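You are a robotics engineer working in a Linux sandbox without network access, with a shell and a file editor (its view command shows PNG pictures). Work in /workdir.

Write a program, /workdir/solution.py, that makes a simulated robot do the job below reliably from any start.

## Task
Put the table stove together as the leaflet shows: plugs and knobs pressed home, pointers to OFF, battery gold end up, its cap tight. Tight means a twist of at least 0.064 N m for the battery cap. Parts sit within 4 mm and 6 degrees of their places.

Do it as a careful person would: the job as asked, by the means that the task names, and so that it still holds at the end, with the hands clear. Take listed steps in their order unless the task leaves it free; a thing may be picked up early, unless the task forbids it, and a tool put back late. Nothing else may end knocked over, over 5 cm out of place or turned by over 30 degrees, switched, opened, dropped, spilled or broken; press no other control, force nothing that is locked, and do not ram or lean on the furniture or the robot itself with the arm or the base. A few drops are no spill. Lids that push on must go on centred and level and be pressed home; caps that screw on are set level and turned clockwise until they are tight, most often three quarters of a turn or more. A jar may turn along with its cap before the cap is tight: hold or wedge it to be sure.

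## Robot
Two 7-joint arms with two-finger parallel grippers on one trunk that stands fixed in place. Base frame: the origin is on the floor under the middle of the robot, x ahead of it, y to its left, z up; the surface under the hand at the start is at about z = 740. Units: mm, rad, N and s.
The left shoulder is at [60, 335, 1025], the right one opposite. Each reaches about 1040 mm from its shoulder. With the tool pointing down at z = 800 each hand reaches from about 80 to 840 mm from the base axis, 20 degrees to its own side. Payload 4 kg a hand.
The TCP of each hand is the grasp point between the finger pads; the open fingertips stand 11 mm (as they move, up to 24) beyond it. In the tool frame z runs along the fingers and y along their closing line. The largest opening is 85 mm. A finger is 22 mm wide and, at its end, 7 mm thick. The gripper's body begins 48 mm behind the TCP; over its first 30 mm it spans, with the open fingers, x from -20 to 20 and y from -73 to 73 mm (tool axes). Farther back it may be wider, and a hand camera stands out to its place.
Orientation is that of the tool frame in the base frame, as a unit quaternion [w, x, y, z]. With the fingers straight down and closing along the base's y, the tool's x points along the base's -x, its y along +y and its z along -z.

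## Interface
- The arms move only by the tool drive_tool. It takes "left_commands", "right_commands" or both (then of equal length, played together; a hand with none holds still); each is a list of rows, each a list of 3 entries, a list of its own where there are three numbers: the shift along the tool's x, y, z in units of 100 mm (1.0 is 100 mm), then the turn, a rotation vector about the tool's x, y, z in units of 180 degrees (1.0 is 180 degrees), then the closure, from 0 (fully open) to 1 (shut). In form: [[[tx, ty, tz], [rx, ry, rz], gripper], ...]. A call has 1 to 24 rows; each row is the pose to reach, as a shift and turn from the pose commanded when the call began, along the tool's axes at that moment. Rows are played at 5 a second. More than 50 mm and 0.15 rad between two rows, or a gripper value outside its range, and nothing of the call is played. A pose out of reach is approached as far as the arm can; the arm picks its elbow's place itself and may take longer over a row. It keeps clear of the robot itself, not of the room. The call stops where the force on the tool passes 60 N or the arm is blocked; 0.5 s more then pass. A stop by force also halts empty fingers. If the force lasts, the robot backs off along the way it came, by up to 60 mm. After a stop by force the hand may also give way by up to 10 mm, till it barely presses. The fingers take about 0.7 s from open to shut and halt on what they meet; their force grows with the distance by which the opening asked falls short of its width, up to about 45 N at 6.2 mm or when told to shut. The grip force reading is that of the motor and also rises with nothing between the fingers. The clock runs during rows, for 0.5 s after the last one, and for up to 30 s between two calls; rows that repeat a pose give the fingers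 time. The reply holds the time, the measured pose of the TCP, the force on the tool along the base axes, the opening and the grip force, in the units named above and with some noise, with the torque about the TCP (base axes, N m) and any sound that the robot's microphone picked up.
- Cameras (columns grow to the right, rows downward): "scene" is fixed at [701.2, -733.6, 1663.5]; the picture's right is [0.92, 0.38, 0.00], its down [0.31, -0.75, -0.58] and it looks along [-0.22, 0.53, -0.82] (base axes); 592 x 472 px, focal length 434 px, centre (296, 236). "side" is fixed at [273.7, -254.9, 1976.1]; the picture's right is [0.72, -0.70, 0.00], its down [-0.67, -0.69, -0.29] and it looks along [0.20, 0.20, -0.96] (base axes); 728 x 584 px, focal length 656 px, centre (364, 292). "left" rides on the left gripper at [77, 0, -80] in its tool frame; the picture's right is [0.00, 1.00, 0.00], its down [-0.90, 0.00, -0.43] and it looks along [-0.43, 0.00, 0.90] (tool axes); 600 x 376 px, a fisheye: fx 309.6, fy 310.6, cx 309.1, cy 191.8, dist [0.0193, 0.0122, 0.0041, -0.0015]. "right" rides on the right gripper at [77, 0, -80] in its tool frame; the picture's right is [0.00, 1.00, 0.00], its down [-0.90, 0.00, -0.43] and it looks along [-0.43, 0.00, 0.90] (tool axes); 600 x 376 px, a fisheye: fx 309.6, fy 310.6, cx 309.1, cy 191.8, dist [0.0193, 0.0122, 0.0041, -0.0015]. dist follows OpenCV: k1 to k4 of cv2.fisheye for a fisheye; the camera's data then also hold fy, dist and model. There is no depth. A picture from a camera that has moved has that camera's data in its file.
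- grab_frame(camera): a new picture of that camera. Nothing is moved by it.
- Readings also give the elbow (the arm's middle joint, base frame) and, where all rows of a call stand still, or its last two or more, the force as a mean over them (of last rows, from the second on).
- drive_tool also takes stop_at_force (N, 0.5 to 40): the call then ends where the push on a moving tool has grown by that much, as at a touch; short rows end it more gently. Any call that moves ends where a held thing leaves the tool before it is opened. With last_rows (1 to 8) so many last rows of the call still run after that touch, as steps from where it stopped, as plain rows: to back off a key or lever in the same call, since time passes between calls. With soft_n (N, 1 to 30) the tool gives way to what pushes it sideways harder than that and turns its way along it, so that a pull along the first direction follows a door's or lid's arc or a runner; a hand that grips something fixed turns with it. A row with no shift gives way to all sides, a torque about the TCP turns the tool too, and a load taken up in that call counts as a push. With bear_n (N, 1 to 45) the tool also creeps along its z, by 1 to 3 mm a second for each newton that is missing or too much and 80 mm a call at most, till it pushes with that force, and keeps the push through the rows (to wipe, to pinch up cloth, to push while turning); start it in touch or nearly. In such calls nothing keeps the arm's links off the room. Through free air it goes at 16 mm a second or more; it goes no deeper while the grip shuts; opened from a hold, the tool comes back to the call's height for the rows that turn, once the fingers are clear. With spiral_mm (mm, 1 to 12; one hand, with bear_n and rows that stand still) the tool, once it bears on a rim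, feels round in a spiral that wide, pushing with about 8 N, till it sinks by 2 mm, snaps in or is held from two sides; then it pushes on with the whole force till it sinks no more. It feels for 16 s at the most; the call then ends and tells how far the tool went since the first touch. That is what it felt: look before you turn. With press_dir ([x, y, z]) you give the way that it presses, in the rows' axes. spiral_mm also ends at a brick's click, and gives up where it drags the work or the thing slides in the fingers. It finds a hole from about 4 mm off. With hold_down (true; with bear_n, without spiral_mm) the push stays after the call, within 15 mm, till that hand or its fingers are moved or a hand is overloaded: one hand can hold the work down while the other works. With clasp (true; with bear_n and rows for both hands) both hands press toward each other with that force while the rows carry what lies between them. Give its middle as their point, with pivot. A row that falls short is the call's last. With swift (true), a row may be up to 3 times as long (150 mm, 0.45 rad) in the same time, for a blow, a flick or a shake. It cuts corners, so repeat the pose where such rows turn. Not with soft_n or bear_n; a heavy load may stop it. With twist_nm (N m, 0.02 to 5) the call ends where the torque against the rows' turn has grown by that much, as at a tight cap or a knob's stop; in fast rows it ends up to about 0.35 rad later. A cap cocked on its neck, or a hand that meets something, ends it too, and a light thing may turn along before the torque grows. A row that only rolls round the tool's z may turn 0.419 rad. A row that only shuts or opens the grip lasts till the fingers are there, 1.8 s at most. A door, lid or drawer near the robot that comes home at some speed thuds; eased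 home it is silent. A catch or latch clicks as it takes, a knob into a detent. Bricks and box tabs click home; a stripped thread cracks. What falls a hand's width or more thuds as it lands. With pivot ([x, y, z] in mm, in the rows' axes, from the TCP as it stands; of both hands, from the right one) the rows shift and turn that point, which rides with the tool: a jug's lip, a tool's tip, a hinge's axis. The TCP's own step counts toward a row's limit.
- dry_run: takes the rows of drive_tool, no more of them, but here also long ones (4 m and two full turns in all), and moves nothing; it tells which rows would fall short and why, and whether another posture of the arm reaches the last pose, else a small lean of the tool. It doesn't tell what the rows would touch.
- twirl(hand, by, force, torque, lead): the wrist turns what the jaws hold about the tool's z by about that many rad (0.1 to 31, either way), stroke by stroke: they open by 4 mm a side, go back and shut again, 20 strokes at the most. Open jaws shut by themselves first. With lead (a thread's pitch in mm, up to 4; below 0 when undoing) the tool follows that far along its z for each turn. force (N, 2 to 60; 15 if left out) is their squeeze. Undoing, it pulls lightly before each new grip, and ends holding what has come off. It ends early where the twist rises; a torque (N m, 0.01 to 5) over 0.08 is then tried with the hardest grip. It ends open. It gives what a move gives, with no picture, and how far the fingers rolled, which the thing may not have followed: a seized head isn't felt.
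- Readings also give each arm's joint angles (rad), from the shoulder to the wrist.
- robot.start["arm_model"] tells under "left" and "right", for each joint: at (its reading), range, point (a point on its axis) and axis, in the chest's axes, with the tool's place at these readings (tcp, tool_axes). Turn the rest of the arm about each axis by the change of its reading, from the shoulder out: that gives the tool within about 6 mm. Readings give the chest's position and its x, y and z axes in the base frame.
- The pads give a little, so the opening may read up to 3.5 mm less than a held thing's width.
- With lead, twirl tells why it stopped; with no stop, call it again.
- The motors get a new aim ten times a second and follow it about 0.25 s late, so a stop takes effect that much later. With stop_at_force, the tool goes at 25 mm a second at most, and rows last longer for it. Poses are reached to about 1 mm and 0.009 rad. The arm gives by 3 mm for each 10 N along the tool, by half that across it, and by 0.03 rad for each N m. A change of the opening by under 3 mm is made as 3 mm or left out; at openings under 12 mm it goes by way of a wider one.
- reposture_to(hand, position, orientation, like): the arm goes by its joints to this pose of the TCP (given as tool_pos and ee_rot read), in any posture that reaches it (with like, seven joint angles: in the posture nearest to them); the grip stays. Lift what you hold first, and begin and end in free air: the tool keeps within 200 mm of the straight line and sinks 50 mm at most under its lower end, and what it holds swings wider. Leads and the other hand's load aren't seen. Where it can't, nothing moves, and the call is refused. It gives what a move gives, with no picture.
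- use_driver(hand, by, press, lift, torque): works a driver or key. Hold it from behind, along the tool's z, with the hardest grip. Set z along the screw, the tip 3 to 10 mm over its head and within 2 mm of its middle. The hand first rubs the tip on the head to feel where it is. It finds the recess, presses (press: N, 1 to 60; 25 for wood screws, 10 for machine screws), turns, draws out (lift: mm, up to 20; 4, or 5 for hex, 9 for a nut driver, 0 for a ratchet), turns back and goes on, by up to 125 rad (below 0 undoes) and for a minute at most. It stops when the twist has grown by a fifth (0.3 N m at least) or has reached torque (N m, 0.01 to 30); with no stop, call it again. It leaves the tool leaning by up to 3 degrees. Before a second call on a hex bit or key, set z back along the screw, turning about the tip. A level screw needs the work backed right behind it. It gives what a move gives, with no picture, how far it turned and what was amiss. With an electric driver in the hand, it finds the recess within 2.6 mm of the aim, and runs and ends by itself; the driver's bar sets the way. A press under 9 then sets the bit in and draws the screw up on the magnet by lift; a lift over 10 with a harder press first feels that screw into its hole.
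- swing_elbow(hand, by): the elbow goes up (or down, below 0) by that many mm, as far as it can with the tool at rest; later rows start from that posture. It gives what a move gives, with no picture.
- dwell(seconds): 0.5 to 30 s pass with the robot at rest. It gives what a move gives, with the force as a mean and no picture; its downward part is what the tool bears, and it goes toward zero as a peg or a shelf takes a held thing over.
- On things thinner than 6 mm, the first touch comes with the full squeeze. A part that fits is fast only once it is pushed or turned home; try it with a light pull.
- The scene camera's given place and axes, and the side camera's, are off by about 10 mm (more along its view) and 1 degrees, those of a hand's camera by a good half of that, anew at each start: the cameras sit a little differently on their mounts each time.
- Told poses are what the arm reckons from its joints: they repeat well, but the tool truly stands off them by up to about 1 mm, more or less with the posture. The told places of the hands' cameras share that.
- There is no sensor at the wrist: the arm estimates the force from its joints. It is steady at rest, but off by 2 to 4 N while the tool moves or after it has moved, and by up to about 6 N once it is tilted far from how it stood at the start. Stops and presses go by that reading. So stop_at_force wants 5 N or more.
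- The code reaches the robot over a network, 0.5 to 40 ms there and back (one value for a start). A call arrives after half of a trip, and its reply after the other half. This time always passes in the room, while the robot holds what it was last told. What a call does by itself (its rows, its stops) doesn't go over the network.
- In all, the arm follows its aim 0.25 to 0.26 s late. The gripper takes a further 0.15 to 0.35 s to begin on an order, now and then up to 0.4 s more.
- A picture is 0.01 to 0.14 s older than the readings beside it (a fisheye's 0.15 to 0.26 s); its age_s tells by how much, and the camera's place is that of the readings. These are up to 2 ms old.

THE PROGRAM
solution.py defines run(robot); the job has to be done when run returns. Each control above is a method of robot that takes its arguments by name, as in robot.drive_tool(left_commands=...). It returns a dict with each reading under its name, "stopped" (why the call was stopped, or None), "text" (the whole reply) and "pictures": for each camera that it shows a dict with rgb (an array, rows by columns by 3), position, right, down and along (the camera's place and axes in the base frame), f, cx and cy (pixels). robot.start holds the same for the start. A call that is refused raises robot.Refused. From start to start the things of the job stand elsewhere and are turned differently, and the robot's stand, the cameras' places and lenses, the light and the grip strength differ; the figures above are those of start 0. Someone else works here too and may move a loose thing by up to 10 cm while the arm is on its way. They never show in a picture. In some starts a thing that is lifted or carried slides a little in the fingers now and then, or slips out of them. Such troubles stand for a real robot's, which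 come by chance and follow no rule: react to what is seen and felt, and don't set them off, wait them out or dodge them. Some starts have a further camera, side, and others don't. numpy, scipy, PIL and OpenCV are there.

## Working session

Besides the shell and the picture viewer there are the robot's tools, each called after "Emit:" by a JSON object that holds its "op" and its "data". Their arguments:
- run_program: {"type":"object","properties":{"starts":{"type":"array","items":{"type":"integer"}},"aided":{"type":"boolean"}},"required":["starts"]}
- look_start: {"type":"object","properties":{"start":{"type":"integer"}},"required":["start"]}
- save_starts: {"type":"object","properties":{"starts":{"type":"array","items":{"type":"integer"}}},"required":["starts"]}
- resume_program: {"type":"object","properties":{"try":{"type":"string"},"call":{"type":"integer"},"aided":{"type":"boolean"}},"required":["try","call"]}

Start 0 reads:
time_s: 0.0
left_tool_pos: [417.0, 194.3, 1080.8]
left_ee_rot: [0.001, -0.001, 1.0, 0.0]
left_force: [0.0, 0.0, 0.0]
left_wrist_torque: [0.0, 0.0, 0.0]
left_gripper_width: 85.1
left_grasp_force: 0.1
left_joint angles: [0.023, 0.195, -0.417, 1.548, 0.08, 1.415, 2.695]
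left_elbow: [139.0, 334.1, 1438.2]
right_tool_pos: [428.3, -167.1, 1064.9]
right_ee_rot: [0.0, 0.0, 1.0, 0.0]
right_force: [0.0, 0.0, 0.0]
right_wrist_torque: [0.0, 0.0, 0.0]
right_gripper_width: 85.1
right_grasp_force: 0.1
right_joint angles: [-0.161, 0.314, -0.785, 1.52, 0.223, 1.4, 2.505]
right_elbow: [183.0, -357.2, 1426.0]
chest position: [-0.1, -0.1, 1024.8]
chest axes: [[1.0, 0.0004, 0.0], [-0.0004, 1.0, 0.0], [0.0, 0.0, 1.0]]
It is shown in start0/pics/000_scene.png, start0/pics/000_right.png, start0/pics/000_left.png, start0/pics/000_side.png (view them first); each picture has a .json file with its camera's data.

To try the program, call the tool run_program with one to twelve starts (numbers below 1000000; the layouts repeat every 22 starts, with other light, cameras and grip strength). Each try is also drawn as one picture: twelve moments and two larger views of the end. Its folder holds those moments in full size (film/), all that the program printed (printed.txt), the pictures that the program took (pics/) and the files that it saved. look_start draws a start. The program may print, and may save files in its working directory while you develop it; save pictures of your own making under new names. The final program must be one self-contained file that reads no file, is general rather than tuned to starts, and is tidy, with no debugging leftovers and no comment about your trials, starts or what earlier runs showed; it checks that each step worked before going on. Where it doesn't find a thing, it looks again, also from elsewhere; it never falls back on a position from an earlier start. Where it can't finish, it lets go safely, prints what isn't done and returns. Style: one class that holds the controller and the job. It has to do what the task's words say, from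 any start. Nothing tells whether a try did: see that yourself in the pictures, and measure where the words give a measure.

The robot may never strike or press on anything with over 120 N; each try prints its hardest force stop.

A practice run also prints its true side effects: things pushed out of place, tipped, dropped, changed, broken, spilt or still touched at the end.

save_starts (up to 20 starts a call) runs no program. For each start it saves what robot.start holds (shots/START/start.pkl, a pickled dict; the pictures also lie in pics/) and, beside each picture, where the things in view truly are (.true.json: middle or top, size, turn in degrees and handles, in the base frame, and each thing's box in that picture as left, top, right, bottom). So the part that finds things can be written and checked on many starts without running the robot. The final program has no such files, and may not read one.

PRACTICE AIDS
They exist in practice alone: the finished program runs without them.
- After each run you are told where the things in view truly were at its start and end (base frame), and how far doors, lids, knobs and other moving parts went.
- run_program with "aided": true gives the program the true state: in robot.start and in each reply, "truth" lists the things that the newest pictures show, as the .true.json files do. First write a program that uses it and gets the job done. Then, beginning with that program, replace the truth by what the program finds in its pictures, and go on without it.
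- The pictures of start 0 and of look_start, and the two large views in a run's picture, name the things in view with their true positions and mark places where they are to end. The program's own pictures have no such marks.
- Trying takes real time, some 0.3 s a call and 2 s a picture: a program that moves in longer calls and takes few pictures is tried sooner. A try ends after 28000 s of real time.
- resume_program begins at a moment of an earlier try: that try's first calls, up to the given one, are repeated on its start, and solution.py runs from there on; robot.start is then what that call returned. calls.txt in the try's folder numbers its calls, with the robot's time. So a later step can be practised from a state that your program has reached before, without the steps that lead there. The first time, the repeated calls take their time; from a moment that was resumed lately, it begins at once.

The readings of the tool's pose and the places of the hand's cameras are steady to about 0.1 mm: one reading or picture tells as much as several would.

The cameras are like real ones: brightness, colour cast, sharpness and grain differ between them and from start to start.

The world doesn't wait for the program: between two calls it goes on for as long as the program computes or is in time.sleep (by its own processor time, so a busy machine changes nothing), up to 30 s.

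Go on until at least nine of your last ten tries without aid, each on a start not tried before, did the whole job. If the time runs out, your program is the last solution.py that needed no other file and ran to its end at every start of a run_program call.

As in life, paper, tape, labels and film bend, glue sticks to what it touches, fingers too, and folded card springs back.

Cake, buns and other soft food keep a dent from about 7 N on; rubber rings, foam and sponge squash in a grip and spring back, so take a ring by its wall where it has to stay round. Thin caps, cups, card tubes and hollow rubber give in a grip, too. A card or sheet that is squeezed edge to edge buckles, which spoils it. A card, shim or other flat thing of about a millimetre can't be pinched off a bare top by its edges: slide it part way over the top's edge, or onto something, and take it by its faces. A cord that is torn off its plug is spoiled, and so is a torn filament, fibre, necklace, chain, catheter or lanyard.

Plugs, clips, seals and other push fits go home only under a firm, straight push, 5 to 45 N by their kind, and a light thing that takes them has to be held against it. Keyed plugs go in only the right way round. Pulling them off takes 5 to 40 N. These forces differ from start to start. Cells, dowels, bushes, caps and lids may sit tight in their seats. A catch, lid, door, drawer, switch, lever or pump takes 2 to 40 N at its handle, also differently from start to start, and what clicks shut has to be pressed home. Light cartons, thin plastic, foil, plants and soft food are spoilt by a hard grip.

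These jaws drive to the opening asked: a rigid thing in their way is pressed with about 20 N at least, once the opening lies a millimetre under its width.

```bash
cd /workdir; ls -laR . | head -50; cat start0/pics/*.json; nproc; python3 -V
```

```text
.:
total 16
drwxr-xr-x  4 agent agent 4096 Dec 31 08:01 .
drwxr-xr-x 22 root  root  4096 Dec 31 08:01 ..
drwxr-xr-x  2 agent agent 4096 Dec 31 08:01 pics
drwxr-xr-x  3 agent agent 4096 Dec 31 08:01 start0

./pics:
total 8
drwxr-xr-x 2 agent agent 4096 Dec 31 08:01 .
drwxr-xr-x 4 agent agent 4096 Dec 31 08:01 ..

./start0:
total 12
drwxr-xr-x 3 agent agent 4096 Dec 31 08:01 .
drwxr-xr-x 4 agent agent 4096 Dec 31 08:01 ..
drwxr-xr-x 2 agent agent 4096 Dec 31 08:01 pics

./start0/pics:
total 1516
drwxr-xr-x 2 agent agent   4096 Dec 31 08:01 .
drwxr-xr-x 3 agent agent   4096 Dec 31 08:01 ..
-rw-r--r-- 1 agent agent    267 Jan  1  1970 000_left.json
-rw-r--r-- 1 agent agent 302847 Jan  1  1970 000_left.png
-rw-r--r-- 1 agent agent    268 Jan  1  1970 000_right.json
-rw-r--r-- 1 agent agent 285435 Jan  1  1970 000_right.png
-rw-r--r-- 1 agent agent    195 Jan  1  1970 000_scene.json
-rw-r--r-- 1 agent agent 390621 Jan  1  1970 000_scene.png
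-rw-r--r-- 1 agent agent    197 Jan  1  1970 000_side.json
-rw-r--r-- 1 agent agent 543736 Jan  1  1970 000_side.png
{"position": [340.6, 194.4, 1160.6], "right": [-0.0015, 1.0, 0.0005], "down": [0.9019, 0.0011, 0.4321], "along": [0.432, 0.0011, -0.9019], "f": 309.6, "cx": 309.1, "cy": 191.8, "fy": 310.6, "dist": [0.0193, 0.0122, 0.0041, -0.0015], "model": "fisheye", "age_s": 0.23}{"position": [351.4, -166.9, 1144.9], "right": [-0.0011, 1.0, 0.0008], "down": [0.9024, 0.0006, 0.431], "along": [0.431, 0.0011, -0.9024], "f": 309.6, "cx": 309.1, "cy": 191.8, "fy": 310.6, "dist": [0.0193, 0.0122, 0.0041, -0.0015], "model": "fisheye", "age_s": 0.188}{"position": [701.2, -733.6, 1663.5], "right": [0.9233, 0.3841, 0.0], "down": [0.314, -0.7546, -0.5762], "along": [-0.2213, 0.5319, -0.8173], "f": 433.8, "cx": 296.0, "cy": 236.0, "age_s": 0.026}{"position": [273.7, -254.9, 1976.1], "right": [0.7182, -0.6958, 0.0], "down": [-0.6669, -0.6884, -0.2852], "along": [0.1985, 0.2049, -0.9585], "f": 656.4, "cx": 364.0, "cy": 292.0, "age_s": 0.051}2
Python 3.13.15
```

View /workdir/start0/pics/000_scene.png

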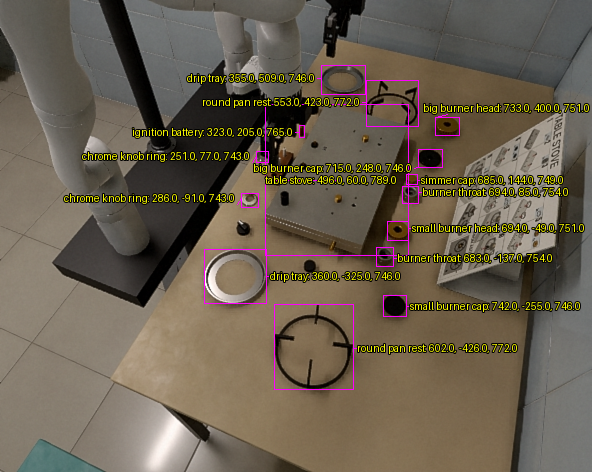

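View /workdir/start0/pics/000_right.png

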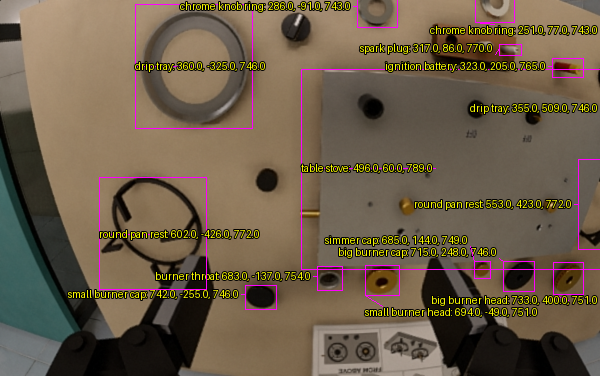

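View /workdir/start0/pics/000_left.png

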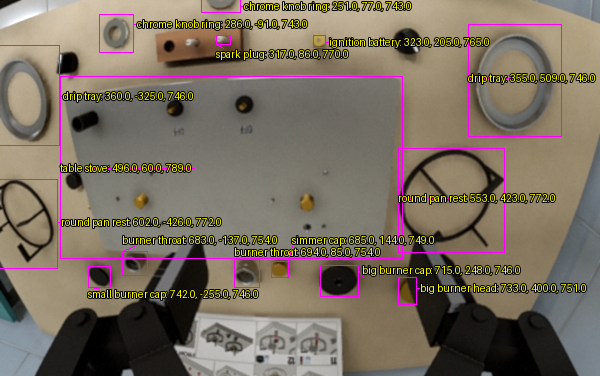

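View /workdir/start0/pics/000_side.png

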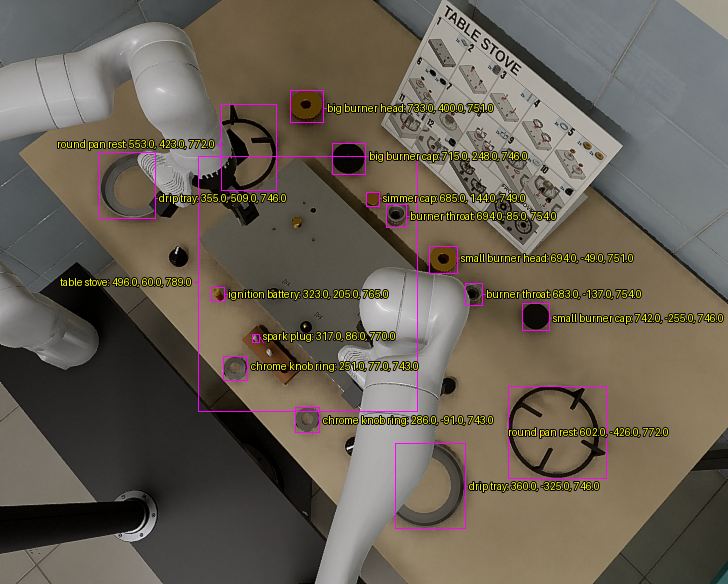

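Emit:
{"op": "save_starts", "data": {"starts": [0,1,2,3,4,5,6,7,8,9,10,11,12,13,14,15,16,17,18,19]}}

```text
shots/0: start.pkl, pics/000_scene.true.json, pics/000_right.true.json, pics/000_left.true.json, pics/000_side.true.json
shots/1: start.pkl, pics/000_scene.true.json, pics/000_right.true.json, pics/000_left.true.json, pics/000_side.true.json
shots/2: start.pkl, pics/000_scene.true.json, pics/000_right.true.json, pics/000_left.true.json, pics/000_side.true.json
shots/3: start.pkl, pics/000_scene.true.json, pics/000_right.true.json, pics/000_left.true.json, pics/000_side.true.json
shots/4: start.pkl, pics/000_scene.true.json, pics/000_right.true.json, pics/000_left.true.json, pics/000_side.true.json
shots/5: start.pkl, pics/000_scene.true.json, pics/000_right.true.json, pics/000_left.true.json, pics/000_side.true.json
shots/6: start.pkl, pics/000_scene.true.json, pics/000_right.true.json, pics/000_left.true.json, pics/000_side.true.json
shots/7: start.pkl, pics/000_scene.true.json, pics/000_right.true.json, pics/000_left.true.json, pics/000_side.true.json
shots/8: start.pkl, pics/000_scene.true.json, pics/000_right.true.json, pics/000_left.true.json, pics/000_side.true.json
shots/9: start.pkl, pics/000_scene.true.json, pics/000_right.true.json, pics/000_left.true.json, pics/000_side.true.json
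shots/10: start.pkl, pics/000_scene.true.json, pics/000_right.true.json, pics/000_left.true.json, pics/000_side.true.json
shots/11: start.pkl, pics/000_scene.true.json, pics/000_right.true.json, pics/000_left.true.json, pics/000_side.true.json
shots/12: start.pkl, pics/000_scene.true.json, pics/000_right.true.json, pics/000_left.true.json, pics/000_side.true.json
shots/13: start.pkl, pics/000_scene.true.json, pics/000_right.true.json, pics/000_left.true.json, pics/000_side.true.json
shots/14: start.pkl, pics/000_scene.true.json, pics/000_right.true.json, pics/000_left.true.json, pics/000_side.true.json
shots/15: start.pkl, pics/000_scene.true.json, pics/000_right.true.json, pics/000_left.true.json, pics/000_side.true.json
shots/16: start.pkl, pics/000_scene.true.json, pics/000_right.true.json, pics/000_left.true.json, pics/000_side.true.json
shots/17: start.pkl, pics/000_scene.true.json, pics/000_right.true.json, pics/000_left.true.json, pics/000_side.true.json
shots/18: start.pkl, pics/000_scene.true.json, pics/000_right.true.json, pics/000_left.true.json, pics/000_side.true.json
shots/19: start.pkl, pics/000_scene.true.json, pics/000_right.true.json, pics/000_left.true.json, pics/000_side.true.json
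```

```bash
cd /workdir; ls -la shots/0 shots/0/pics; cat shots/0/pics/000_scene.true.json; echo; cat shots/0/pics/000_left.true.json; python3 -c "
import pickle
d=pickle.load(open('shots/0/start.pkl','rb'))
for k,v in d.items():
    if k=='pictures':
        for c,p in v.items(): print(c,{a:(b.shape if hasattr(b,'shape') else b) for a,b in p.items()})
    else: print(k,v)
"; pip list 2>/dev/null; free -g
```

```text
shots/0:
total 3404
drwxr-xr-x  3 agent agent    4096 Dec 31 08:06 .
drwxr-xr-x 22 agent agent    4096 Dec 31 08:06 ..
drwxr-xr-x  2 agent agent    4096 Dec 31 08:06 pics
-rw-r--r--  1 agent agent 3472583 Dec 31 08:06 start.pkl

shots/0/pics:
total 1480
drwxr-xr-x 2 agent agent   4096 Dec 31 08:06 .
drwxr-xr-x 3 agent agent   4096 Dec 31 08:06 ..
-rw-r--r-- 1 agent agent    267 Jan  1  1970 000_left.json
-rw-r--r-- 1 agent agent 281888 Jan  1  1970 000_left.png
-rw-r--r-- 1 agent agent   2748 Jan  1  1970 000_left.true.json
-rw-r--r-- 1 agent agent    268 Jan  1  1970 000_right.json
-rw-r--r-- 1 agent agent 267446 Jan  1  1970 000_right.png
-rw-r--r-- 1 agent agent   2752 Jan  1  1970 000_right.true.json
-rw-r--r-- 1 agent agent    195 Jan  1  1970 000_scene.json
-rw-r--r-- 1 agent agent 381852 Jan  1  1970 000_scene.png
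-rw-r--r-- 1 agent agent   2760 Jan  1  1970 000_scene.true.json
-rw-r--r-- 1 agent agent    197 Jan  1  1970 000_side.json
-rw-r--r-- 1 agent agent 533887 Jan  1  1970 000_side.png
-rw-r--r-- 1 agent agent   2790 Jan  1  1970 000_side.true.json
{"time_s": 0.0, "things": [{"name": "table stove", "centre": [496.0, 60.0, 789.0], "size": [485.0, 260.0, 98.0], "yaw": -90.0, "tilt": 0, "foot_top_z": [740.0, 838.0], "box": [265, 104, 408, 255]}, {"name": "burner throat", "centre": [694.0, 85.0, 754.0], "size": [38.0, 38.0, 28.0], "yaw": 167.0, "tilt": 0, "foot_top_z": [740.0, 768.0], "box": [402, 186, 418, 203]}, {"name": "drip tray", "centre": [355.0, 509.0, 746.0], "size": [150.0, 150.0, 13.0], "yaw": -14.0, "tilt": 0, "foot_top_z": [740.0, 753.0], "box": [321, 65, 365, 94]}, {"name": "big burner head", "centre": [733.0, 400.0, 751.0], "size": [70.0, 70.0, 23.0], "yaw": -159.0, "tilt": 0, "foot_top_z": [740.0, 763.0], "box": [435, 117, 459, 135]}, {"name": "big burner cap", "centre": [715.0, 248.0, 746.0], "size": [68.0, 68.0, 13.0], "yaw": -19.0, "tilt": 0, "foot_top_z": [740.0, 753.0], "box": [418, 149, 442, 167]}, {"name": "round pan rest", "centre": [553.0, 423.0, 772.0], "size": [168.0, 168.0, 64.0], "yaw": -87.0, "tilt": 0, "foot_top_z": [740.0, 804.0], "box": [366, 80, 418, 126]}, {"name": "chrome knob ring", "centre": [251.0, 77.0, 743.0], "size": [46.0, 46.0, 7.0], "yaw": -102.0, "tilt": 0, "foot_top_z": [740.0, 747.0], "box": [256, 151, 268, 162]}, {"name": "burner throat", "centre": [683.0, -137.0, 754.0], "size": [38.0, 38.0, 28.0], "yaw": -136.0, "tilt": 0, "foot_top_z": [740.0, 768.0], "box": [376, 247, 393, 266]}, {"name": "drip tray", "centre": [360.0, -325.0, 746.0], "size": [150.0, 150.0, 13.0], "yaw": 96.0, "tilt": 0, "foot_top_z": [740.0, 753.0], "box": [204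, 249, 266, 303]}, {"name": "small burner head", "centre": [694.0, -49.0, 751.0], "size": [54.0, 54.0, 23.0], "yaw": -35.0, "tilt": 0, "foot_top_z": [740.0, 763.0], "box": [387, 221, 408, 240]}, {"name": "small burner cap", "centre": [742.0, -255.0, 746.0], "size": [52.0, 52.0, 13.0], "yaw": -8.0, "tilt": 0, "foot_top_z": [740.0, 753.0], "box": [383, 295, 406, 316]}, {"name": "round pan rest", "centre": [602.0, -426.0, 772.0], "size": [168.0, 168.0, 64.0], "yaw": 149.0, "tilt": 0, "foot_top_z": [740.0, 804.0], "box": [274, 304, 353, 389]}, {"name": "chrome knob ring", "centre": [286.0, -91.0, 743.0], "size": [46.0, 46.0, 7.0], "yaw": 96.0, "tilt": 0, "foot_top_z": [740.0, 747.0], "box": [241, 193, 258, 207]}, {"name": "simmer cap", "centre": [685.0, 144.0, 749.0], "size": [28.0, 28.0, 18.0], "yaw": -131.0, "tilt": 0, "foot_top_z": [740.0, 758.0], "box": [406, 174, 417, 184]}, {"name": "ignition battery", "centre": [323.0, 205.0, 765.0], "size": [14.0, 14.0, 50.0], "yaw": -131.0, "tilt": 0, "foot_top_z": [740.0, 790.0], "box": [299, 125, 304, 137]}, {"name": "spark plug", "centre": [317.0, 86.0, 770.0], "size": [8.0, 8.0, 50.0], "yaw": -89.0, "tilt": 0, "foot_top_z": [745.0, 795.0]}]}
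{"time_s": 0.0, "things": [{"name": "table stove", "centre": [496.0, 60.0, 789.0], "size": [485.0, 260.0, 98.0], "yaw": -90.0, "tilt": 0, "foot_top_z": [740.0, 838.0], "box": [60, 76, 402, 258]}, {"name": "burner throat", "centre": [694.0, 85.0, 754.0], "size": [38.0, 38.0, 28.0], "yaw": 167.0, "tilt": 0, "foot_top_z": [740.0, 768.0], "box": [234, 259, 259, 287]}, {"name": "drip tray", "centre": [355.0, 509.0, 746.0], "size": [150.0, 150.0, 13.0], "yaw": -14.0, "tilt": 0, "foot_top_z": [740.0, 753.0], "box": [468, 24, 561, 136]}, {"name": "big burner head", "centre": [733.0, 400.0, 751.0], "size": [70.0, 70.0, 23.0], "yaw": -159.0, "tilt": 0, "foot_top_z": [740.0, 763.0], "box": [398, 277, 416, 304]}, {"name": "big burner cap", "centre": [715.0, 248.0, 746.0], "size": [68.0, 68.0, 13.0], "yaw": -19.0, "tilt": 0, "foot_top_z": [740.0, 753.0], "box": [320, 265, 358, 296]}, {"name": "round pan rest", "centre": [553.0, 423.0, 772.0], "size": [168.0, 168.0, 64.0], "yaw": -87.0, "tilt": 0, "foot_top_z": [740.0, 804.0], "box": [398, 148, 504, 252]}, {"name": "chrome knob ring", "centre": [251.0, 77.0, 743.0], "size": [46.0, 46.0, 7.0], "yaw": -102.0, "tilt": 0, "foot_top_z": [740.0, 747.0], "box": [201, -25, 240, 12]}, {"name": "burner throat", "centre": [683.0, -137.0, 754.0], "size": [38.0, 38.0, 28.0], "yaw": -136.0, "tilt": 0, "foot_top_z": [740.0, 768.0], "box": [122, 251, 147, 275]}, {"name": "drip tray", "centre": [360.0, -325.0, 746.0], "size": [150.0, 150.0, 13.0], "yaw": 96.0, "tilt": 0, "foot_top_z": [740.0, 753.0], "box": [-12, 45, 59, 145]}, {"name": "small burner head", "centre": [694.0, -49.0, 751.0], "size": [54.0, 54.0, 23.0], "yaw": -35.0, "tilt": 0, "foot_top_z": [740.0, 763.0]}, {"name": "small burner cap", "centre": [742.0, -255.0, 746.0], "size": [52.0, 52.0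, 13.0], "yaw": -8.0, "tilt": 0, "foot_top_z": [740.0, 753.0], "box": [88, 266, 110, 287]}, {"name": "round pan rest", "centre": [602.0, -426.0, 772.0], "size": [168.0, 168.0, 64.0], "yaw": 149.0, "tilt": 0, "foot_top_z": [740.0, 804.0], "box": [-13, 179, 57, 268]}, {"name": "chrome knob ring", "centre": [286.0, -91.0, 743.0], "size": [46.0, 46.0, 7.0], "yaw": 96.0, "tilt": 0, "foot_top_z": [740.0, 747.0], "box": [99, 14, 133, 52]}, {"name": "simmer cap", "centre": [685.0, 144.0, 749.0], "size": [28.0, 28.0, 18.0], "yaw": -131.0, "tilt": 0, "foot_top_z": [740.0, 758.0], "box": [271, 261, 288, 277]}, {"name": "ignition battery", "centre": [323.0, 205.0, 765.0], "size": [14.0, 14.0, 50.0], "yaw": -131.0, "tilt": 0, "foot_top_z": [740.0, 790.0], "box": [313, 35, 325, 47]}, {"name": "spark plug", "centre": [317.0, 86.0, 770.0], "size": [8.0, 8.0, 50.0], "yaw": -89.0, "tilt": 0, "foot_top_z": [745.0, 795.0], "box": [216, 35, 230, 44]}]}stopped None
text time_s: 0.0
left_tool_pos: [417.0, 194.3, 1080.8]
left_ee_rot: [0.001, -0.001, 1.0, 0.0]
left_force: [0.0, 0.0, 0.0]
left_wrist_torque: [0.0, 0.0, 0.0]
left_gripper_width: 85.1
left_grasp_force: 0.1
left_joint angles: [0.023, 0.195, -0.417, 1.548, 0.08, 1.415, 2.695]
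left_elbow: [139.0, 334.1, 1438.2]
right_tool_pos: [428.3, -167.1, 1064.9]
right_ee_rot: [0.0, 0.0, 1.0, 0.0]
right_force: [0.0, 0.0, 0.0]
right_wrist_torque: [0.0, 0.0, 0.0]
right_gripper_width: 85.1
right_grasp_force: 0.1
right_joint angles: [-0.161, 0.314, -0.785, 1.52, 0.223, 1.4, 2.505]
right_elbow: [183.0, -357.2, 1426.0]
chest position: [-0.1, -0.1, 1024.8]
chest axes: [[1.0, 0.0004, 0.0], [-0.0004, 1.0, 0.0], [0.0, 0.0, 1.0]]
time_s 0.0
left_tool_pos [417.0, 194.3, 1080.8]
left_ee_rot [0.001, -0.001, 1.0, 0.0]
left_force [0.0, 0.0, 0.0]
left_wrist_torque [0.0, 0.0, 0.0]
left_gripper_width 85.1
left_grasp_force 0.1
left_joint angles [0.023, 0.195, -0.417, 1.548, 0.08, 1.415, 2.695]
left_elbow [139.0, 334.1, 1438.2]
right_tool_pos [428.3, -167.1, 1064.9]
right_ee_rot [0.0, 0.0, 1.0, 0.0]
right_force [0.0, 0.0, 0.0]
right_wrist_torque [0.0, 0.0, 0.0]
right_gripper_width 85.1
right_grasp_force 0.1
right_joint angles [-0.161, 0.314, -0.785, 1.52, 0.223, 1.4, 2.505]
right_elbow [183.0, -357.2, 1426.0]
chest position [-0.1, -0.1, 1024.8]
chest axes [[1.0, 0.0004, 0.0], [-0.0004, 1.0, 0.0], [0.0, 0.0, 1.0]]
scene {'position': (3,), 'right': (3,), 'down': (3,), 'along': (3,), 'f': 433.8, 'cx': 296.0, 'cy': 236.0, 'age_s': 0.026, 'rgb': (472, 592, 3)}
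right {'position': (3,), 'right': (3,), 'down': (3,), 'along': (3,), 'f': 309.6, 'cx': 309.1, 'cy': 191.8, 'fy': 310.6, 'dist': (4,), 'model': 'fisheye', 'age_s': 0.188, 'rgb': (376, 600, 3)}
left {'position': (3,), 'right': (3,), 'down': (3,), 'along': (3,), 'f': 309.6, 'cx': 309.1, 'cy': 191.8, 'fy': 310.6, 'dist': (4,), 'model': 'fisheye', 'age_s': 0.23, 'rgb': (376, 600, 3)}
side {'position': (3,), 'right': (3,), 'down': (3,), 'along': (3,), 'f': 656.4, 'cx': 364.0, 'cy': 292.0, 'age_s': 0.051, 'rgb': (584, 728, 3)}
arm_model {'left': {'at': [0.02304, 0.19478, -0.41748, 1.54741, 0.08011, 1.41511, 2.69514], 'range': [[-3.05433, 3.05433], [-2.19911, 2.19911], [-3.05433, 3.05433], [0.03491, 2.53073], [-3.05433, 3.05433], [-2.04204, 2.04204], [-3.05433, 3.05433]], 'point': [[60.0, 330.0, -128.4], [60.1, 335.4, 0.0], [101.0, 340.8, 206.4], [139.0, 334.1, 413.3], [322.2, 239.5, 381.7], [416.5, 194.2, 365.4], [416.7, 194.1, 197.9]], 'axis': [[0.0, 0.0, -1.0], [0.023, 0.9997, 0.0], [0.1935, -0.0045, 0.9811], [0.4188, 0.9047, -0.0785], [0.8915, -0.426, -0.154], [0.4313, 0.9022, 0.0006], [0.0012, 0.0001, -1.0]], 'slides': [False, False, False, False, False, False, False], 'tcp': [416.8, 194.1, 55.9], 'tool_axes': [[-1.0, -0.0005, -0.0012], [-0.0005, 1.0, 0.0001], [0.0012, 0.0001, -1.0]]}, 'right': {'at': [-0.16109, 0.31468, -0.7854, 1.51948, 0.22393, 1.39958, 2.50385], 'range': [[-3.05433, 3.05433], [-2.19911, 2.19911], [-3.05433, 3.05433], [0.03491, 2.53073], [-3.05433, 3.05433], [-2.04204, 2.04204], [-3.05433, 3.05433]], 'point': [[60.0, -330.0, -128.4], [59.1, -335.3, 0.0], [122.4, -352.0, 200.1], [183.1, -357.3, 401.5], [344.6, -229.9, 367.5], [428.4, -167.6, 349.5], [428.4, -167.4, 182.1]], 'axis': [[0.0, 0.0, 1.0], [0.1603, 0.9871, 0.0], [-0.3055, 0.0496, -0.9509], [-0.5504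, 0.8057, 0.2188], [-0.7917, -0.5869, 0.1697], [-0.5955, 0.8034, 0.0001], [-0.0005, -0.0005, 1.0]], 'slides': [False, False, False, False, False, False, False], 'tcp': [428.5, -167.3, 40.0], 'tool_axes': [[-1.0, -0.0001, -0.0005], [-0.0001, 1.0, 0.0005], [0.0005, 0.0005, -1.0]]}}
               total        used        free      shared  buff/cache   available
Mem:               3           0           3           0           0           3
Swap:              0           0           0
```

Emit:
{"op": "save_starts", "data": {"starts": [20,21,22,23,24,25,26,27,28,29,30,31,32,33,34,35,36,37,38,39]}}

```text
shots/20: start.pkl, pics/000_scene.true.json, pics/000_right.true.json, pics/000_left.true.json, pics/000_side.true.json
shots/21: start.pkl, pics/000_scene.true.json, pics/000_right.true.json, pics/000_left.true.json, pics/000_side.true.json
shots/22: start.pkl, pics/000_scene.true.json, pics/000_right.true.json, pics/000_left.true.json, pics/000_side.true.json
shots/23: start.pkl, pics/000_scene.true.json, pics/000_right.true.json, pics/000_left.true.json, pics/000_side.true.json
shots/24: start.pkl, pics/000_scene.true.json, pics/000_right.true.json, pics/000_left.true.json, pics/000_side.true.json
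shots/25: start.pkl, pics/000_scene.true.json, pics/000_right.true.json, pics/000_left.true.json, pics/000_side.true.json
shots/26: start.pkl, pics/000_scene.true.json, pics/000_right.true.json, pics/000_left.true.json, pics/000_side.true.json
shots/27: start.pkl, pics/000_scene.true.json, pics/000_right.true.json, pics/000_left.true.json, pics/000_side.true.json
shots/28: start.pkl, pics/000_scene.true.json, pics/000_right.true.json, pics/000_left.true.json, pics/000_side.true.json
shots/29: start.pkl, pics/000_scene.true.json, pics/000_right.true.json, pics/000_left.true.json, pics/000_side.true.json
shots/30: start.pkl, pics/000_scene.true.json, pics/000_right.true.json, pics/000_left.true.json, pics/000_side.true.json
shots/31: start.pkl, pics/000_scene.true.json, pics/000_right.true.json, pics/000_left.true.json, pics/000_side.true.json
shots/32: start.pkl, pics/000_scene.true.json, pics/000_right.true.json, pics/000_left.true.json, pics/000_side.true.json
shots/33: start.pkl, pics/000_scene.true.json, pics/000_right.true.json, pics/000_left.true.json, pics/000_side.true.json
shots/34: start.pkl, pics/000_scene.true.json, pics/000_right.true.json, pics/000_left.true.json, pics/000_side.true.json
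shots/35: start.pkl, pics/000_scene.true.json, pics/000_right.true.json, pics/000_left.true.json, pics/000_side.true.json
shots/36: start.pkl, pics/000_scene.true.json, pics/000_right.true.json, pics/000_left.true.json, pics/000_side.true.json
shots/37: start.pkl, pics/000_scene.true.json, pics/000_right.true.json, pics/000_left.true.json, pics/000_side.true.json
shots/38: start.pkl, pics/000_scene.true.json, pics/000_right.true.json, pics/000_left.true.json, pics/000_side.true.json
shots/39: start.pkl, pics/000_scene.true.json, pics/000_right.true.json, pics/000_left.true.json, pics/000_side.true.json
```

```bash
cd /workdir; mkdir -p tmp; python3 -c "
import cv2,numpy as np, scipy
print(cv2.__version__, np.__version__, scipy.__version__)
for k in range(2):
    ims=[cv2.imread(f'shots/{s}/pics/000_scene.png') for s in range(1+k*6,7+k*6)]
    print([i.shape for i in ims])
    ims=[cv2.resize(i,(592,472)) for i in ims]
    cv2.imwrite(f'tmp/m{k}.png',np.vstack([np.hstack(ims[:3]),np.hstack(ims[3:])]))
"; python3 -c "
import json,glob
for s in range(40):
    T={}
    for f in glob.glob(f'/workdir/shots/{s}/pics/*.true.json'):
        for t in json.load(open(f))['things']:
            T[(t['name'],tuple(t['centre']))]=t
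    st=[t for t in T.values() if t['name']=='table stove'][0]
    print(s,len(T),st['centre'],st['size'],st['yaw'],st['foot_top_z'], sorted(set((t['name'],tuple(t['size'])) for t in T.values())) if s<3 else '')
"
```

```text
4.12.0 2.3.5 1.16.1
[(472, 592, 3), (472, 592, 3), (472, 592, 3), (472, 592, 3), (472, 592, 3), (472, 592, 3)]
[(472, 592, 3), (472, 592, 3), (472, 592, 3), (472, 592, 3), (472, 592, 3), (472, 592, 3)]
0 16 [496.0, 60.0, 789.0] [485.0, 260.0, 98.0] -90.0 [740.0, 838.0] [('big burner cap', (68.0, 68.0, 13.0)), ('big burner head', (70.0, 70.0, 23.0)), ('burner throat', (38.0, 38.0, 28.0)), ('chrome knob ring', (46.0, 46.0, 7.0)), ('drip tray', (150.0, 150.0, 13.0)), ('ignition battery', (14.0, 14.0, 50.0)), ('round pan rest', (168.0, 168.0, 64.0)), ('simmer cap', (28.0, 28.0, 18.0)), ('small burner cap', (52.0, 52.0, 13.0)), ('small burner head', (54.0, 54.0, 23.0)), ('spark plug', (8.0, 8.0, 50.0)), ('table stove', (485.0, 260.0, 98.0))]
1 16 [545.0, 18.0, 789.0] [485.0, 260.0, 98.0] -90.0 [740.0, 838.0] [('big burner cap', (68.0, 68.0, 13.0)), ('big burner head', (70.0, 70.0, 23.0)), ('burner throat', (38.0, 38.0, 28.0)), ('chrome knob ring', (46.0, 46.0, 7.0)), ('drip tray', (150.0, 150.0, 13.0)), ('ignition battery', (14.0, 14.0, 50.0)), ('round pan rest', (168.0, 168.0, 64.0)), ('simmer cap', (28.0, 28.0, 18.0)), ('small burner cap', (52.0, 52.0, 13.0)), ('small burner head', (54.0, 54.0, 23.0)), ('spark plug', (8.0, 8.0, 50.0)), ('table stove', (485.0, 260.0, 98.0))]
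2 16 [540.0, 87.0, 789.0] [485.0, 260.0, 98.0] -90.0 [740.0, 838.0] [('big burner cap', (68.0, 68.0, 13.0)), ('big burner head', (70.0, 70.0, 23.0)), ('burner throat', (38.0, 38.0, 28.0)), ('chrome knob ring', (46.0, 46.0, 7.0)), ('drip tray', (150.0, 150.0, 13.0)), ('ignition battery', (14.0, 14.0, 50.0)), ('round pan rest', (168.0, 168.0, 64.0)), ('simmer cap', (28.0, 28.0, 18.0)), ('small burner cap', (52.0, 52.0, 13.0)), ('small burner head', (54.0, 54.0, 23.0)), ('spark plug', (8.0, 8.0, 50.0)), ('table stove', (485.0, 260.0, 98.0))]
3 16 [556.0, 102.0, 789.0] [485.0, 260.0, 98.0] -90.0 [740.0, 838.0] 
4 16 [505.0, 42.0, 789.0] [485.0, 260.0, 98.0] -90.0 [740.0, 838.0] 
5 16 [480.0, 30.0, 789.0] [485.0, 260.0, 98.0] -90.0 [740.0, 838.0] 
6 16 [540.0, 38.0, 789.0] [485.0, 260.0, 98.0] -90.0 [740.0, 838.0] 
7 16 [540.0, -12.0, 789.0] [485.0, 260.0, 98.0] -90.0 [740.0, 838.0] 
8 16 [540.0, 87.0, 789.0] [485.0, 260.0, 98.0] -90.0 [740.0, 838.0] 
9 16 [490.0, 37.0, 789.0] [485.0, 260.0, 98.0] -90.0 [740.0, 838.0] 
10 16 [475.0, -25.0, 789.0] [485.0, 260.0, 98.0] -89.0 [740.0, 838.0] 
11 16 [490.0, -62.0, 789.0] [485.0, 260.0, 98.0] -90.0 [740.0, 838.0] 
12 16 [490.0, 38.0, 789.0] [485.0, 260.0, 98.0] -90.0 [740.0, 838.0] 
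13 16 [490.0, 37.0, 789.0] [485.0, 260.0, 98.0] -90.0 [740.0, 838.0] 
14 16 [534.0, 26.0, 789.0] [485.0, 260.0, 98.0] -88.0 [740.0, 838.0] 
15 16 [540.0, -13.0, 789.0] [485.0, 260.0, 98.0] -90.0 [740.0, 838.0] 
16 16 [502.0, -26.0, 789.0] [485.0, 260.0, 98.0] -89.0 [740.0, 838.0] 
17 16 [530.0, 77.0, 789.0] [485.0, 260.0, 98.0] -91.0 [740.0, 838.0] 
18 16 [490.0, 87.0, 789.0] [485.0, 260.0, 98.0] -90.0 [740.0, 838.0] 
19 16 [540.0, 37.0, 789.0] [485.0, 260.0, 98.0] -90.0 [740.0, 838.0] 
20 16 [482.0, 35.0, 789.0] [485.0, 260.0, 98.0] -90.0 [740.0, 838.0] 
21 16 [490.0, 38.0, 789.0] [485.0, 260.0, 98.0] -90.0 [740.0, 838.0] 
22 16 [496.0, 60.0, 789.0] [485.0, 260.0, 98.0] -90.0 [740.0, 838.0] 
23 16 [545.0, 18.0, 789.0] [485.0, 260.0, 98.0] -90.0 [740.0, 838.0] 
24 16 [540.0, 87.0, 789.0] [485.0, 260.0, 98.0] -90.0 [740.0, 838.0] 
25 16 [556.0, 102.0, 789.0] [485.0, 260.0, 98.0] -90.0 [740.0, 838.0] 
26 16 [505.0, 42.0, 789.0] [485.0, 260.0, 98.0] -90.0 [740.0, 838.0] 
27 16 [480.0, 30.0, 789.0] [485.0, 260.0, 98.0] -90.0 [740.0, 838.0] 
28 16 [540.0, 38.0, 789.0] [485.0, 260.0, 98.0] -90.0 [740.0, 838.0] 
29 16 [540.0, -12.0, 789.0] [485.0, 260.0, 98.0] -90.0 [740.0, 838.0] 
30 16 [540.0, 87.0, 789.0] [485.0, 260.0, 98.0] -90.0 [740.0, 838.0] 
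31 16 [490.0, 38.0, 789.0] [485.0, 260.0, 98.0] -90.0 [740.0, 838.0] 
32 16 [475.0, -25.0, 789.0] [485.0, 260.0, 98.0] -89.0 [740.0, 838.0] 
33 16 [490.0, -62.0, 789.0] [485.0, 260.0, 98.0] -90.0 [740.0, 838.0] 
34 16 [490.0, 38.0, 789.0] [485.0, 260.0, 98.0] -90.0 [740.0, 838.0] 
35 16 [490.0, 37.0, 789.0] [485.0, 260.0, 98.0] -90.0 [740.0, 838.0] 
36 16 [534.0, 26.0, 789.0] [485.0, 260.0, 98.0] -88.0 [740.0, 838.0] 
37 16 [540.0, -13.0, 789.0] [485.0, 260.0, 98.0] -90.0 [740.0, 838.0] 
38 16 [502.0, -26.0, 789.0] [485.0, 260.0, 98.0] -89.0 [740.0, 838.0] 
39 16 [530.0, 77.0, 789.0] [485.0, 260.0, 98.0] -91.0 [740.0, 838.0] 
```

View /workdir/tmp/m0.png

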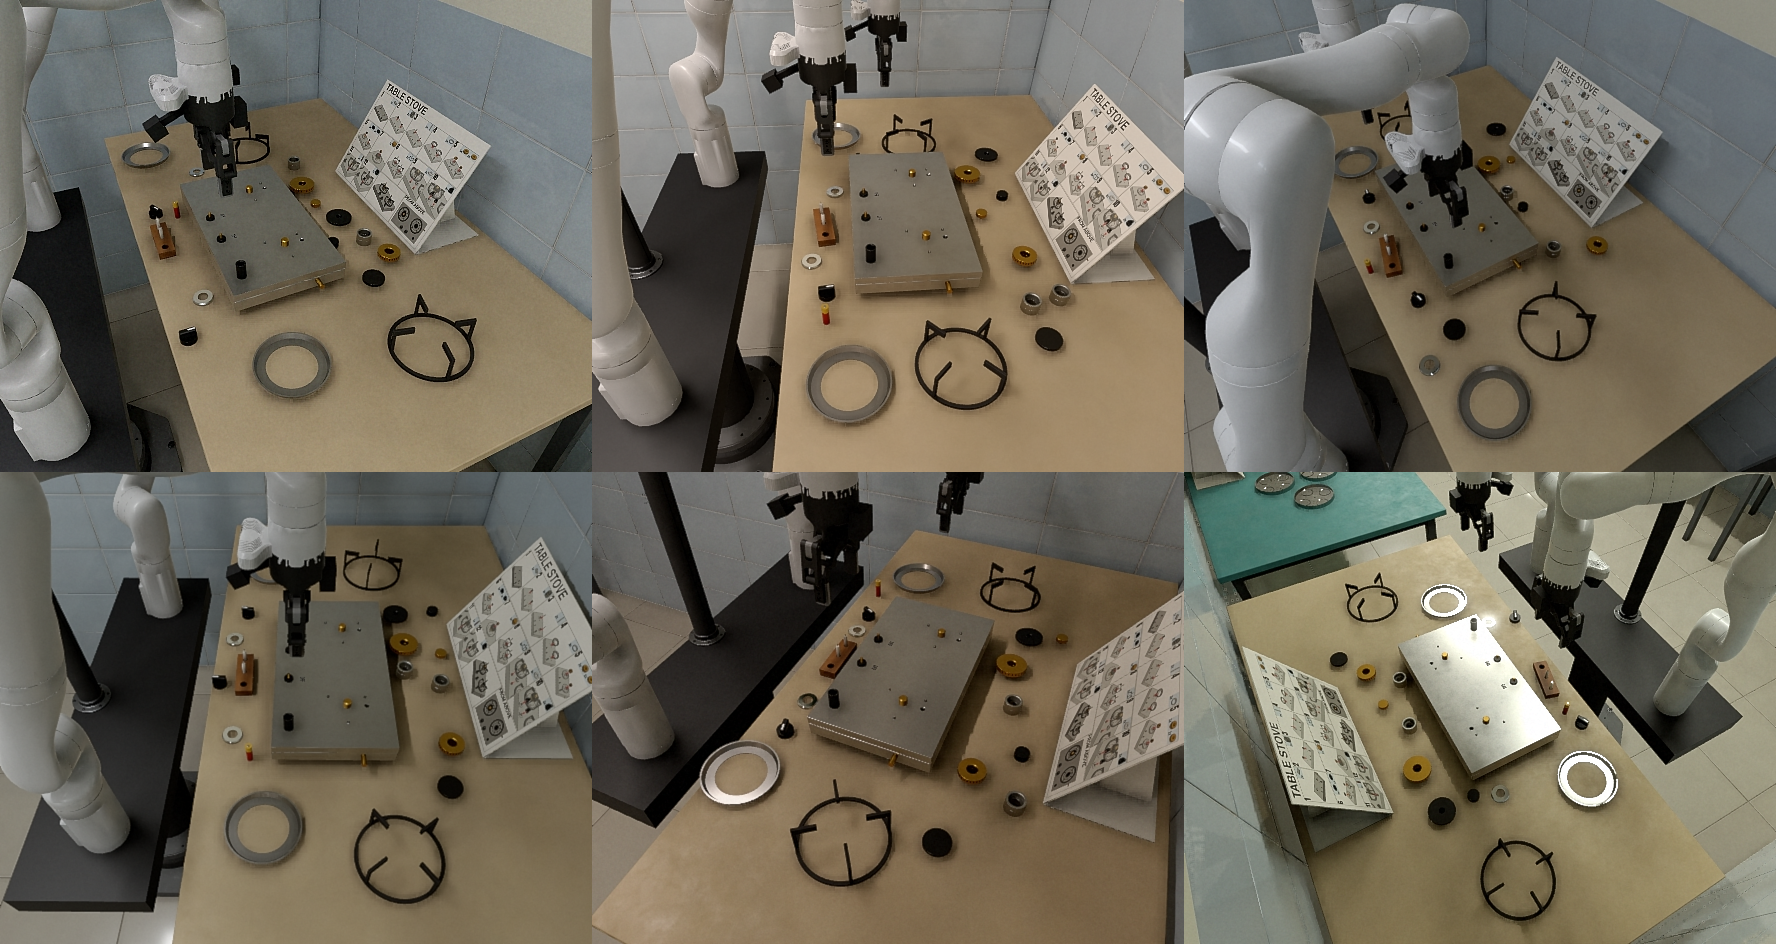

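```bash
cd /workdir; cat > tmp/tri.py <<'E'
import json,numpy as np
def ray(c,u,v):
    d=np.array(c['right'])*(u-c['cx'])/c['f']+np.array(c['down'])*(v-c['cy'])/c['f']+np.array(c['along'])
    return np.array(c['position']),d/np.linalg.norm(d)
def tri(rs):
    A=sum(np.eye(3)-np.outer(d,d) for p,d in rs); b=sum((np.eye(3)-np.outer(d,d))@p for p,d in rs)
    return np.linalg.solve(A,b)
a=json.load(open('shots/0/pics/000_scene.json'));b=json.load(open('shots/0/pics/000_side.json'))
for p,q in [((467,180),(382,124)),((437,277),(528,252)),((556,114),(447,-3))]:
    print(tri([ray(a,*p),ray(b,*q)]))
E
python3 tmp/tri.py; python3 -c "
import json,glob
for s in range(22):
    T={}
    for f in glob.glob(f'/workdir/shots/{s}/pics/*.true.json'):
        for t in json.load(open(f))['things']:
            T[(t['name'],tuple(t['centre']))]=t
    print(s,' '.join(''.join(w[0] for w in k[0].split())+'(%d,%d)'%k[1][:2] for k in sorted(T)))
"
```

```text
[829.93319554 262.1522199  714.22279635]
[ 802.29552525 -160.64862702  803.04575204]
[ 947.06209251  233.98880793 1017.41190742]
0 bbc(715,248) bbh(733,400) bt(683,-137) bt(694,85) ckr(251,77) ckr(286,-91) dt(355,509) dt(360,-325) ib(323,205) rpr(553,423) rpr(602,-426) sc(685,144) sbc(742,-255) sbh(694,-49) sp(317,86) ts(496,60)
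1 bbc(773,14) bbh(746,185) bt(777,310) bt(788,-91) ckr(366,-118) ckr(495,400) dt(376,559) dt(470,-363) ib(388,202) rpr(671,470) rpr(740,-431) sc(743,92) sbc(735,-224) sbh(810,-170) sp(330,148) ts(545,18)
2 bbc(817,390) bbh(734,282) bt(765,-182) bt(833,-163) ckr(316,-16) ckr(370,241) dt(375,527) dt(392,-326) ib(350,-187) rpr(595,-306) rpr(597,479) sc(734,114) sbc(774,-265) sbh(794,-46) sp(338,134) ts(540,87)
3 bbc(876,398) bbh(756,246) bt(732,-123) bt(738,113) ckr(320,-240) ckr(350,197) dt(400,-376) dt(400,480) ib(296,58) rpr(606,564) rpr(607,-298) sc(831,235) sbc(404,-194) sbh(837,-172) sp(366,112) ts(556,102)
4 bbc(690,295) bbh(695,172) bt(686,84) bt(765,41) ckr(263,201) ckr(284,-104) dt(349,502) dt(364,-323) ib(327,-164) rpr(619,-378) rpr(642,489) sc(784,143) sbc(739,-234) sbh(758,-134) sp(298,111) ts(505,42)
5 bbc(695,312) bbh(680,179) bt(714,56) bt(776,-187) ckr(286,168) ckr(296,-102) dt(277,-324) dt(342,458) ib(268,338) rpr(520,-368) rpr(605,491) sc(772,333) sbc(671,-313) sbh(684,-151) sp(296,85) ts(480,30)
6 bbc(768,312) bbh(776,187) bt(706,-93) bt(742,60) ckr(365,-179) ckr(621,339) dt(408,409) dt(450,-330) ib(344,217) rpr(661,-435) rpr(686,530) sc(779,-38) sbc(836,-253) sbh(782,-162) sp(341,139) ts(540,38)
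7 bbc(740,244) bbh(747,128) bt(737,-45) bt(834,-21) ckr(357,286) ckr(436,-321) dt(386,-485) dt(388,436) ib(515,288) rpr(612,424) rpr(777,-419) sc(804,-255) sbc(732,33) sbh(728,-227) sp(333,65) ts(540,-12)
8 bbc(705,430) bbh(751,281) bt(815,65) bt(835,418) ckr(355,-78) ckr(366,219) dt(375,545) dt(402,-351) ib(299,136) rpr(560,484) rpr(836,-273) sc(773,189) sbc(769,-109) sbh(541,-221) sp(367,146) ts(540,87)
9 bbc(763,372) bbh(714,185) bt(670,81) bt(756,13) ckr(282,328) ckr(295,-56) dt(336,484) dt(347,-340) ib(306,-210) rpr(540,492) rpr(559,-358) sc(633,328) sbc(689,-129) sbh(675,-6) sp(260,133) ts(490,37)
10 bbc(739,203) bbh(761,22) bt(646,143) bt(673,23) ckr(282,137) ckr(294,-209) dt(307,-490) dt(324,347) ib(379,-381) rpr(534,-570) rpr(693,406) sc(675,-139) sbc(663,-413) sbh(667,-238) sp(278,-22) ts(475,-25)
11 bbc(751,202) bbh(749,70) bt(618,242) bt(720,-72) ckr(280,75) ckr(293,-152) dt(364,-475) dt(422,352) ib(334,135) rpr(558,-420) rpr(669,406) sc(789,-198) sbc(712,-368) sbh(718,-175) sp(311,-4) ts(490,-62)
12 bbc(758,399) bbh(698,186) bt(537,337) bt(767,-217) ckr(309,199) ckr(310,-89) dt(366,430) dt(368,-422) ib(255,-60) rpr(563,524) rpr(710,-377) sc(654,259) sbc(669,-210) sbh(670,-101) sp(276,82) ts(490,38)
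13 bbc(788,381) bbh(687,271) bt(678,33) bt(700,107) ckr(305,-121) ckr(316,194) dt(301,440) dt(449,-397) ib(264,192) rpr(526,393) rpr(711,-397) sc(800,272) sbc(711,-235) sbh(687,-75) sp(309,123) ts(490,37)
14 bbc(666,346) bbh(737,86) bt(727,-46) bt(757,194) ckr(328,-124) ckr(344,223) dt(371,425) dt(434,-343) ib(298,175) rpr(621,562) rpr(649,-371) sc(819,-253) sbc(753,-205) sbh(755,-118) sp(355,79) ts(534,26)
15 bbc(818,328) bbh(791,65) bt(759,150) bt(814,-82) ckr(329,115) ckr(345,-125) dt(389,-408) dt(415,451) ib(382,210) rpr(627,379) rpr(631,-388) sc(800,-27) sbc(773,-259) sbh(733,-167) sp(357,45) ts(540,-13)
16 bbc(700,261) bbh(727,146) bt(716,52) bt(753,-367) ckr(308,-116) ckr(309,127) dt(336,-412) dt(424,374) ib(320,25) rpr(547,-384) rpr(646,425) sc(818,243) sbc(695,-287) sbh(699,-26) sp(268,57) ts(502,-26)
17 bbc(734,364) bbh(794,181) bt(742,63) bt(850,-135) ckr(317,-32) ckr(470,374) dt(420,586) dt(435,-368) ib(364,-92) rpr(617,-280) rpr(641,571) sc(763,-145) sbc(757,-237) sbh(809,-9) sp(323,200) ts(530,77)
18 bbc(709,357) bbh(734,264) bt(600,393) bt(746,-24) ckr(266,-3) ckr(271,324) dt(338,506) dt(398,-292) ib(305,-64) rpr(586,572) rpr(645,-340) sc(670,31) sbc(710,-143) sbh(664,-49) sp(295,140) ts(490,87)
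19 bbc(785,340) bbh(744,163) bt(713,74) bt(735,-15) ckr(345,245) ckr(366,-29) dt(346,-342) dt(470,481) ib(313,-227) rpr(555,-476) rpr(706,515) sc(746,-133) sbc(479,-279) sbh(752,-220) sp(346,146) ts(540,37)
20 bbc(712,335) bbh(676,209) bt(671,86) bt(777,-220) ckr(282,-83) ckr(295,199) dt(345,480) dt(355,-372) ib(248,91) rpr(563,513) rpr(591,-377) sc(768,150) sbc(773,-131) sbh(663,-2) sp(294,87) ts(482,35)
21 bbc(779,403) bbh(717,220) bt(680,-80) bt(742,4) ckr(297,-119) ckr(307,312) dt(328,484) dt(338,-333) ib(327,104) rpr(533,-352) rpr(561,408) sc(684,14) sbc(802,-266) sbh(699,-174) sp(279,85) ts(490,38)
```

```bash
cd /workdir; mkdir -p dev; cat > dev/base.py <<'E'
import json, pickle, time
import numpy as np, cv2
from scipy.spatial.transform import Rotation as Rot

def down(yaw=0.0, pitch=0.0):
    """tool pointing down; yaw about base z; pitch>0 turns the camera toward the vertical"""
    R0=np.array([[-1,0,0],[0,1,0],[0,0,-1.]])
    return Rot.from_euler('z',yaw).as_matrix()@R0@Rot.from_euler('y',pitch).as_matrix()
CAM=np.array([77,0,-80.]); LOOK=np.array([-0.431,0,0.9023])
class B:
    def __init__(s,robot):
        s.r=robot; s.last=robot.start; s.grip={'left':0.0,'right':0.0}; s.n=0
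        s.cmd={h:s.meas(h) for h in s.grip}
        for h in s.grip:
            w=s.last[h+'_gripper_width']
            s.grip[h]=1.0 if s.last[h+'_grasp_force']>10 else float(np.clip(1-w/85,0,1))
    def meas(s,h):
        q=s.last[h+'_ee_rot']
        return np.array(s.last[h+'_tool_pos'],float),Rot.from_quat([q[1],q[2],q[3],q[0]]).as_matrix()
    def st(s,h,tag=''):
        l=s.last
        print(tag,'t=%.1f'%l['time_s'],'pos',l[h+'_tool_pos'],'cmd',s.cmd[h][0].round(1),'q',l[h+'_ee_rot'],'F',l[h+'_force'],'T',l[h+'_wrist_torque'],'w',l[h+'_gripper_width'],'gf',l[h+'_grasp_force'],'stop',l['stopped'])
    def rows(s,h,poses,**kw):
        p0,R0=s.cmd[h]
        rows=[[(R0.T@(p-p0)/100).tolist(),(Rot.from_matrix(R0.T@R).as_rotvec()/np.pi).tolist(),float(g)] for p,R,g in poses]
        s.last=s.r.drive_tool(**{h+'_commands':rows},**kw)
        s.grip[h]=poses[-1][2]
        s.cmd[h]=(np.array(poses[-1][0],float),poses[-1][1])
        if s.last['stopped'] or 'bear_n' in kw or 'soft_n' in kw: s.cmd[h]=s.meas(h)
        return s.last
    def move(s,h,p=None,R=None,g=None,step=40,rstep=0.13,hold=0,**kw):
        p0,R0=s.cmd[h]
        p=p0 if p is None else np.array(p,float); R=R0 if R is None else R; g=s.grip[h] if g is None else g
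        rv=Rot.from_matrix(R0.T@R).as_rotvec()
        n=int(max(1,np.ceil(np.linalg.norm(p-p0)/step),np.ceil(np.linalg.norm(rv)/rstep)))
        P=[(p0+(p-p0)*k/n,R0@Rot.from_rotvec(rv*k/n).as_matrix(),g) for k in range(1,n+1)]
        P+=[P[-1]]*hold
        for i in range(0,len(P),22):
            s.rows(h,P[i:i+22],**kw)
            if s.last['stopped']: break
        return s.last
    def look(s,h,target,dist,R,name=None):
        p=np.array(target)-R@(CAM+LOOK*dist)
        s.move(h,p,R,hold=1)
        return s.pic(h,name)
    def pic(s,h,name=None):
        r=s.r.grab_frame(camera=h); c=r['pictures'][h]
        if name:
            cv2.imwrite(name+'.png',c['rgb'][...,::-1])
            d=dict(c); d['truth']=r.get('truth'); d['read']={k:v for k,v in s.last.items() if k not in('pictures','text','truth')}
            pickle.dump(d,open(name+'.pkl','wb'))
        return c
E
cat > dev/e1.py <<'E'
def run(robot):
    b=B(robot)
    b.move('right',[400,-350,1080])
    print(b.last['text']); print(b.last.keys(), b.last['pictures'].keys())
    R=down(0,-0.55)
    b.look('left',[870,40,890],300,R,'leaf_all')
    b.st('left')
    for i,y in enumerate([170,40,-90]):
        for j,(x,z) in enumerate([(905,960),(845,840)]):
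            b.look('left',[x,y,z],190,R,f'leaf_{i}{j}')
            b.st('left')
    print(b.last['text'])
E
cat dev/base.py dev/e1.py > solution.py
```

```text
(no output)
```

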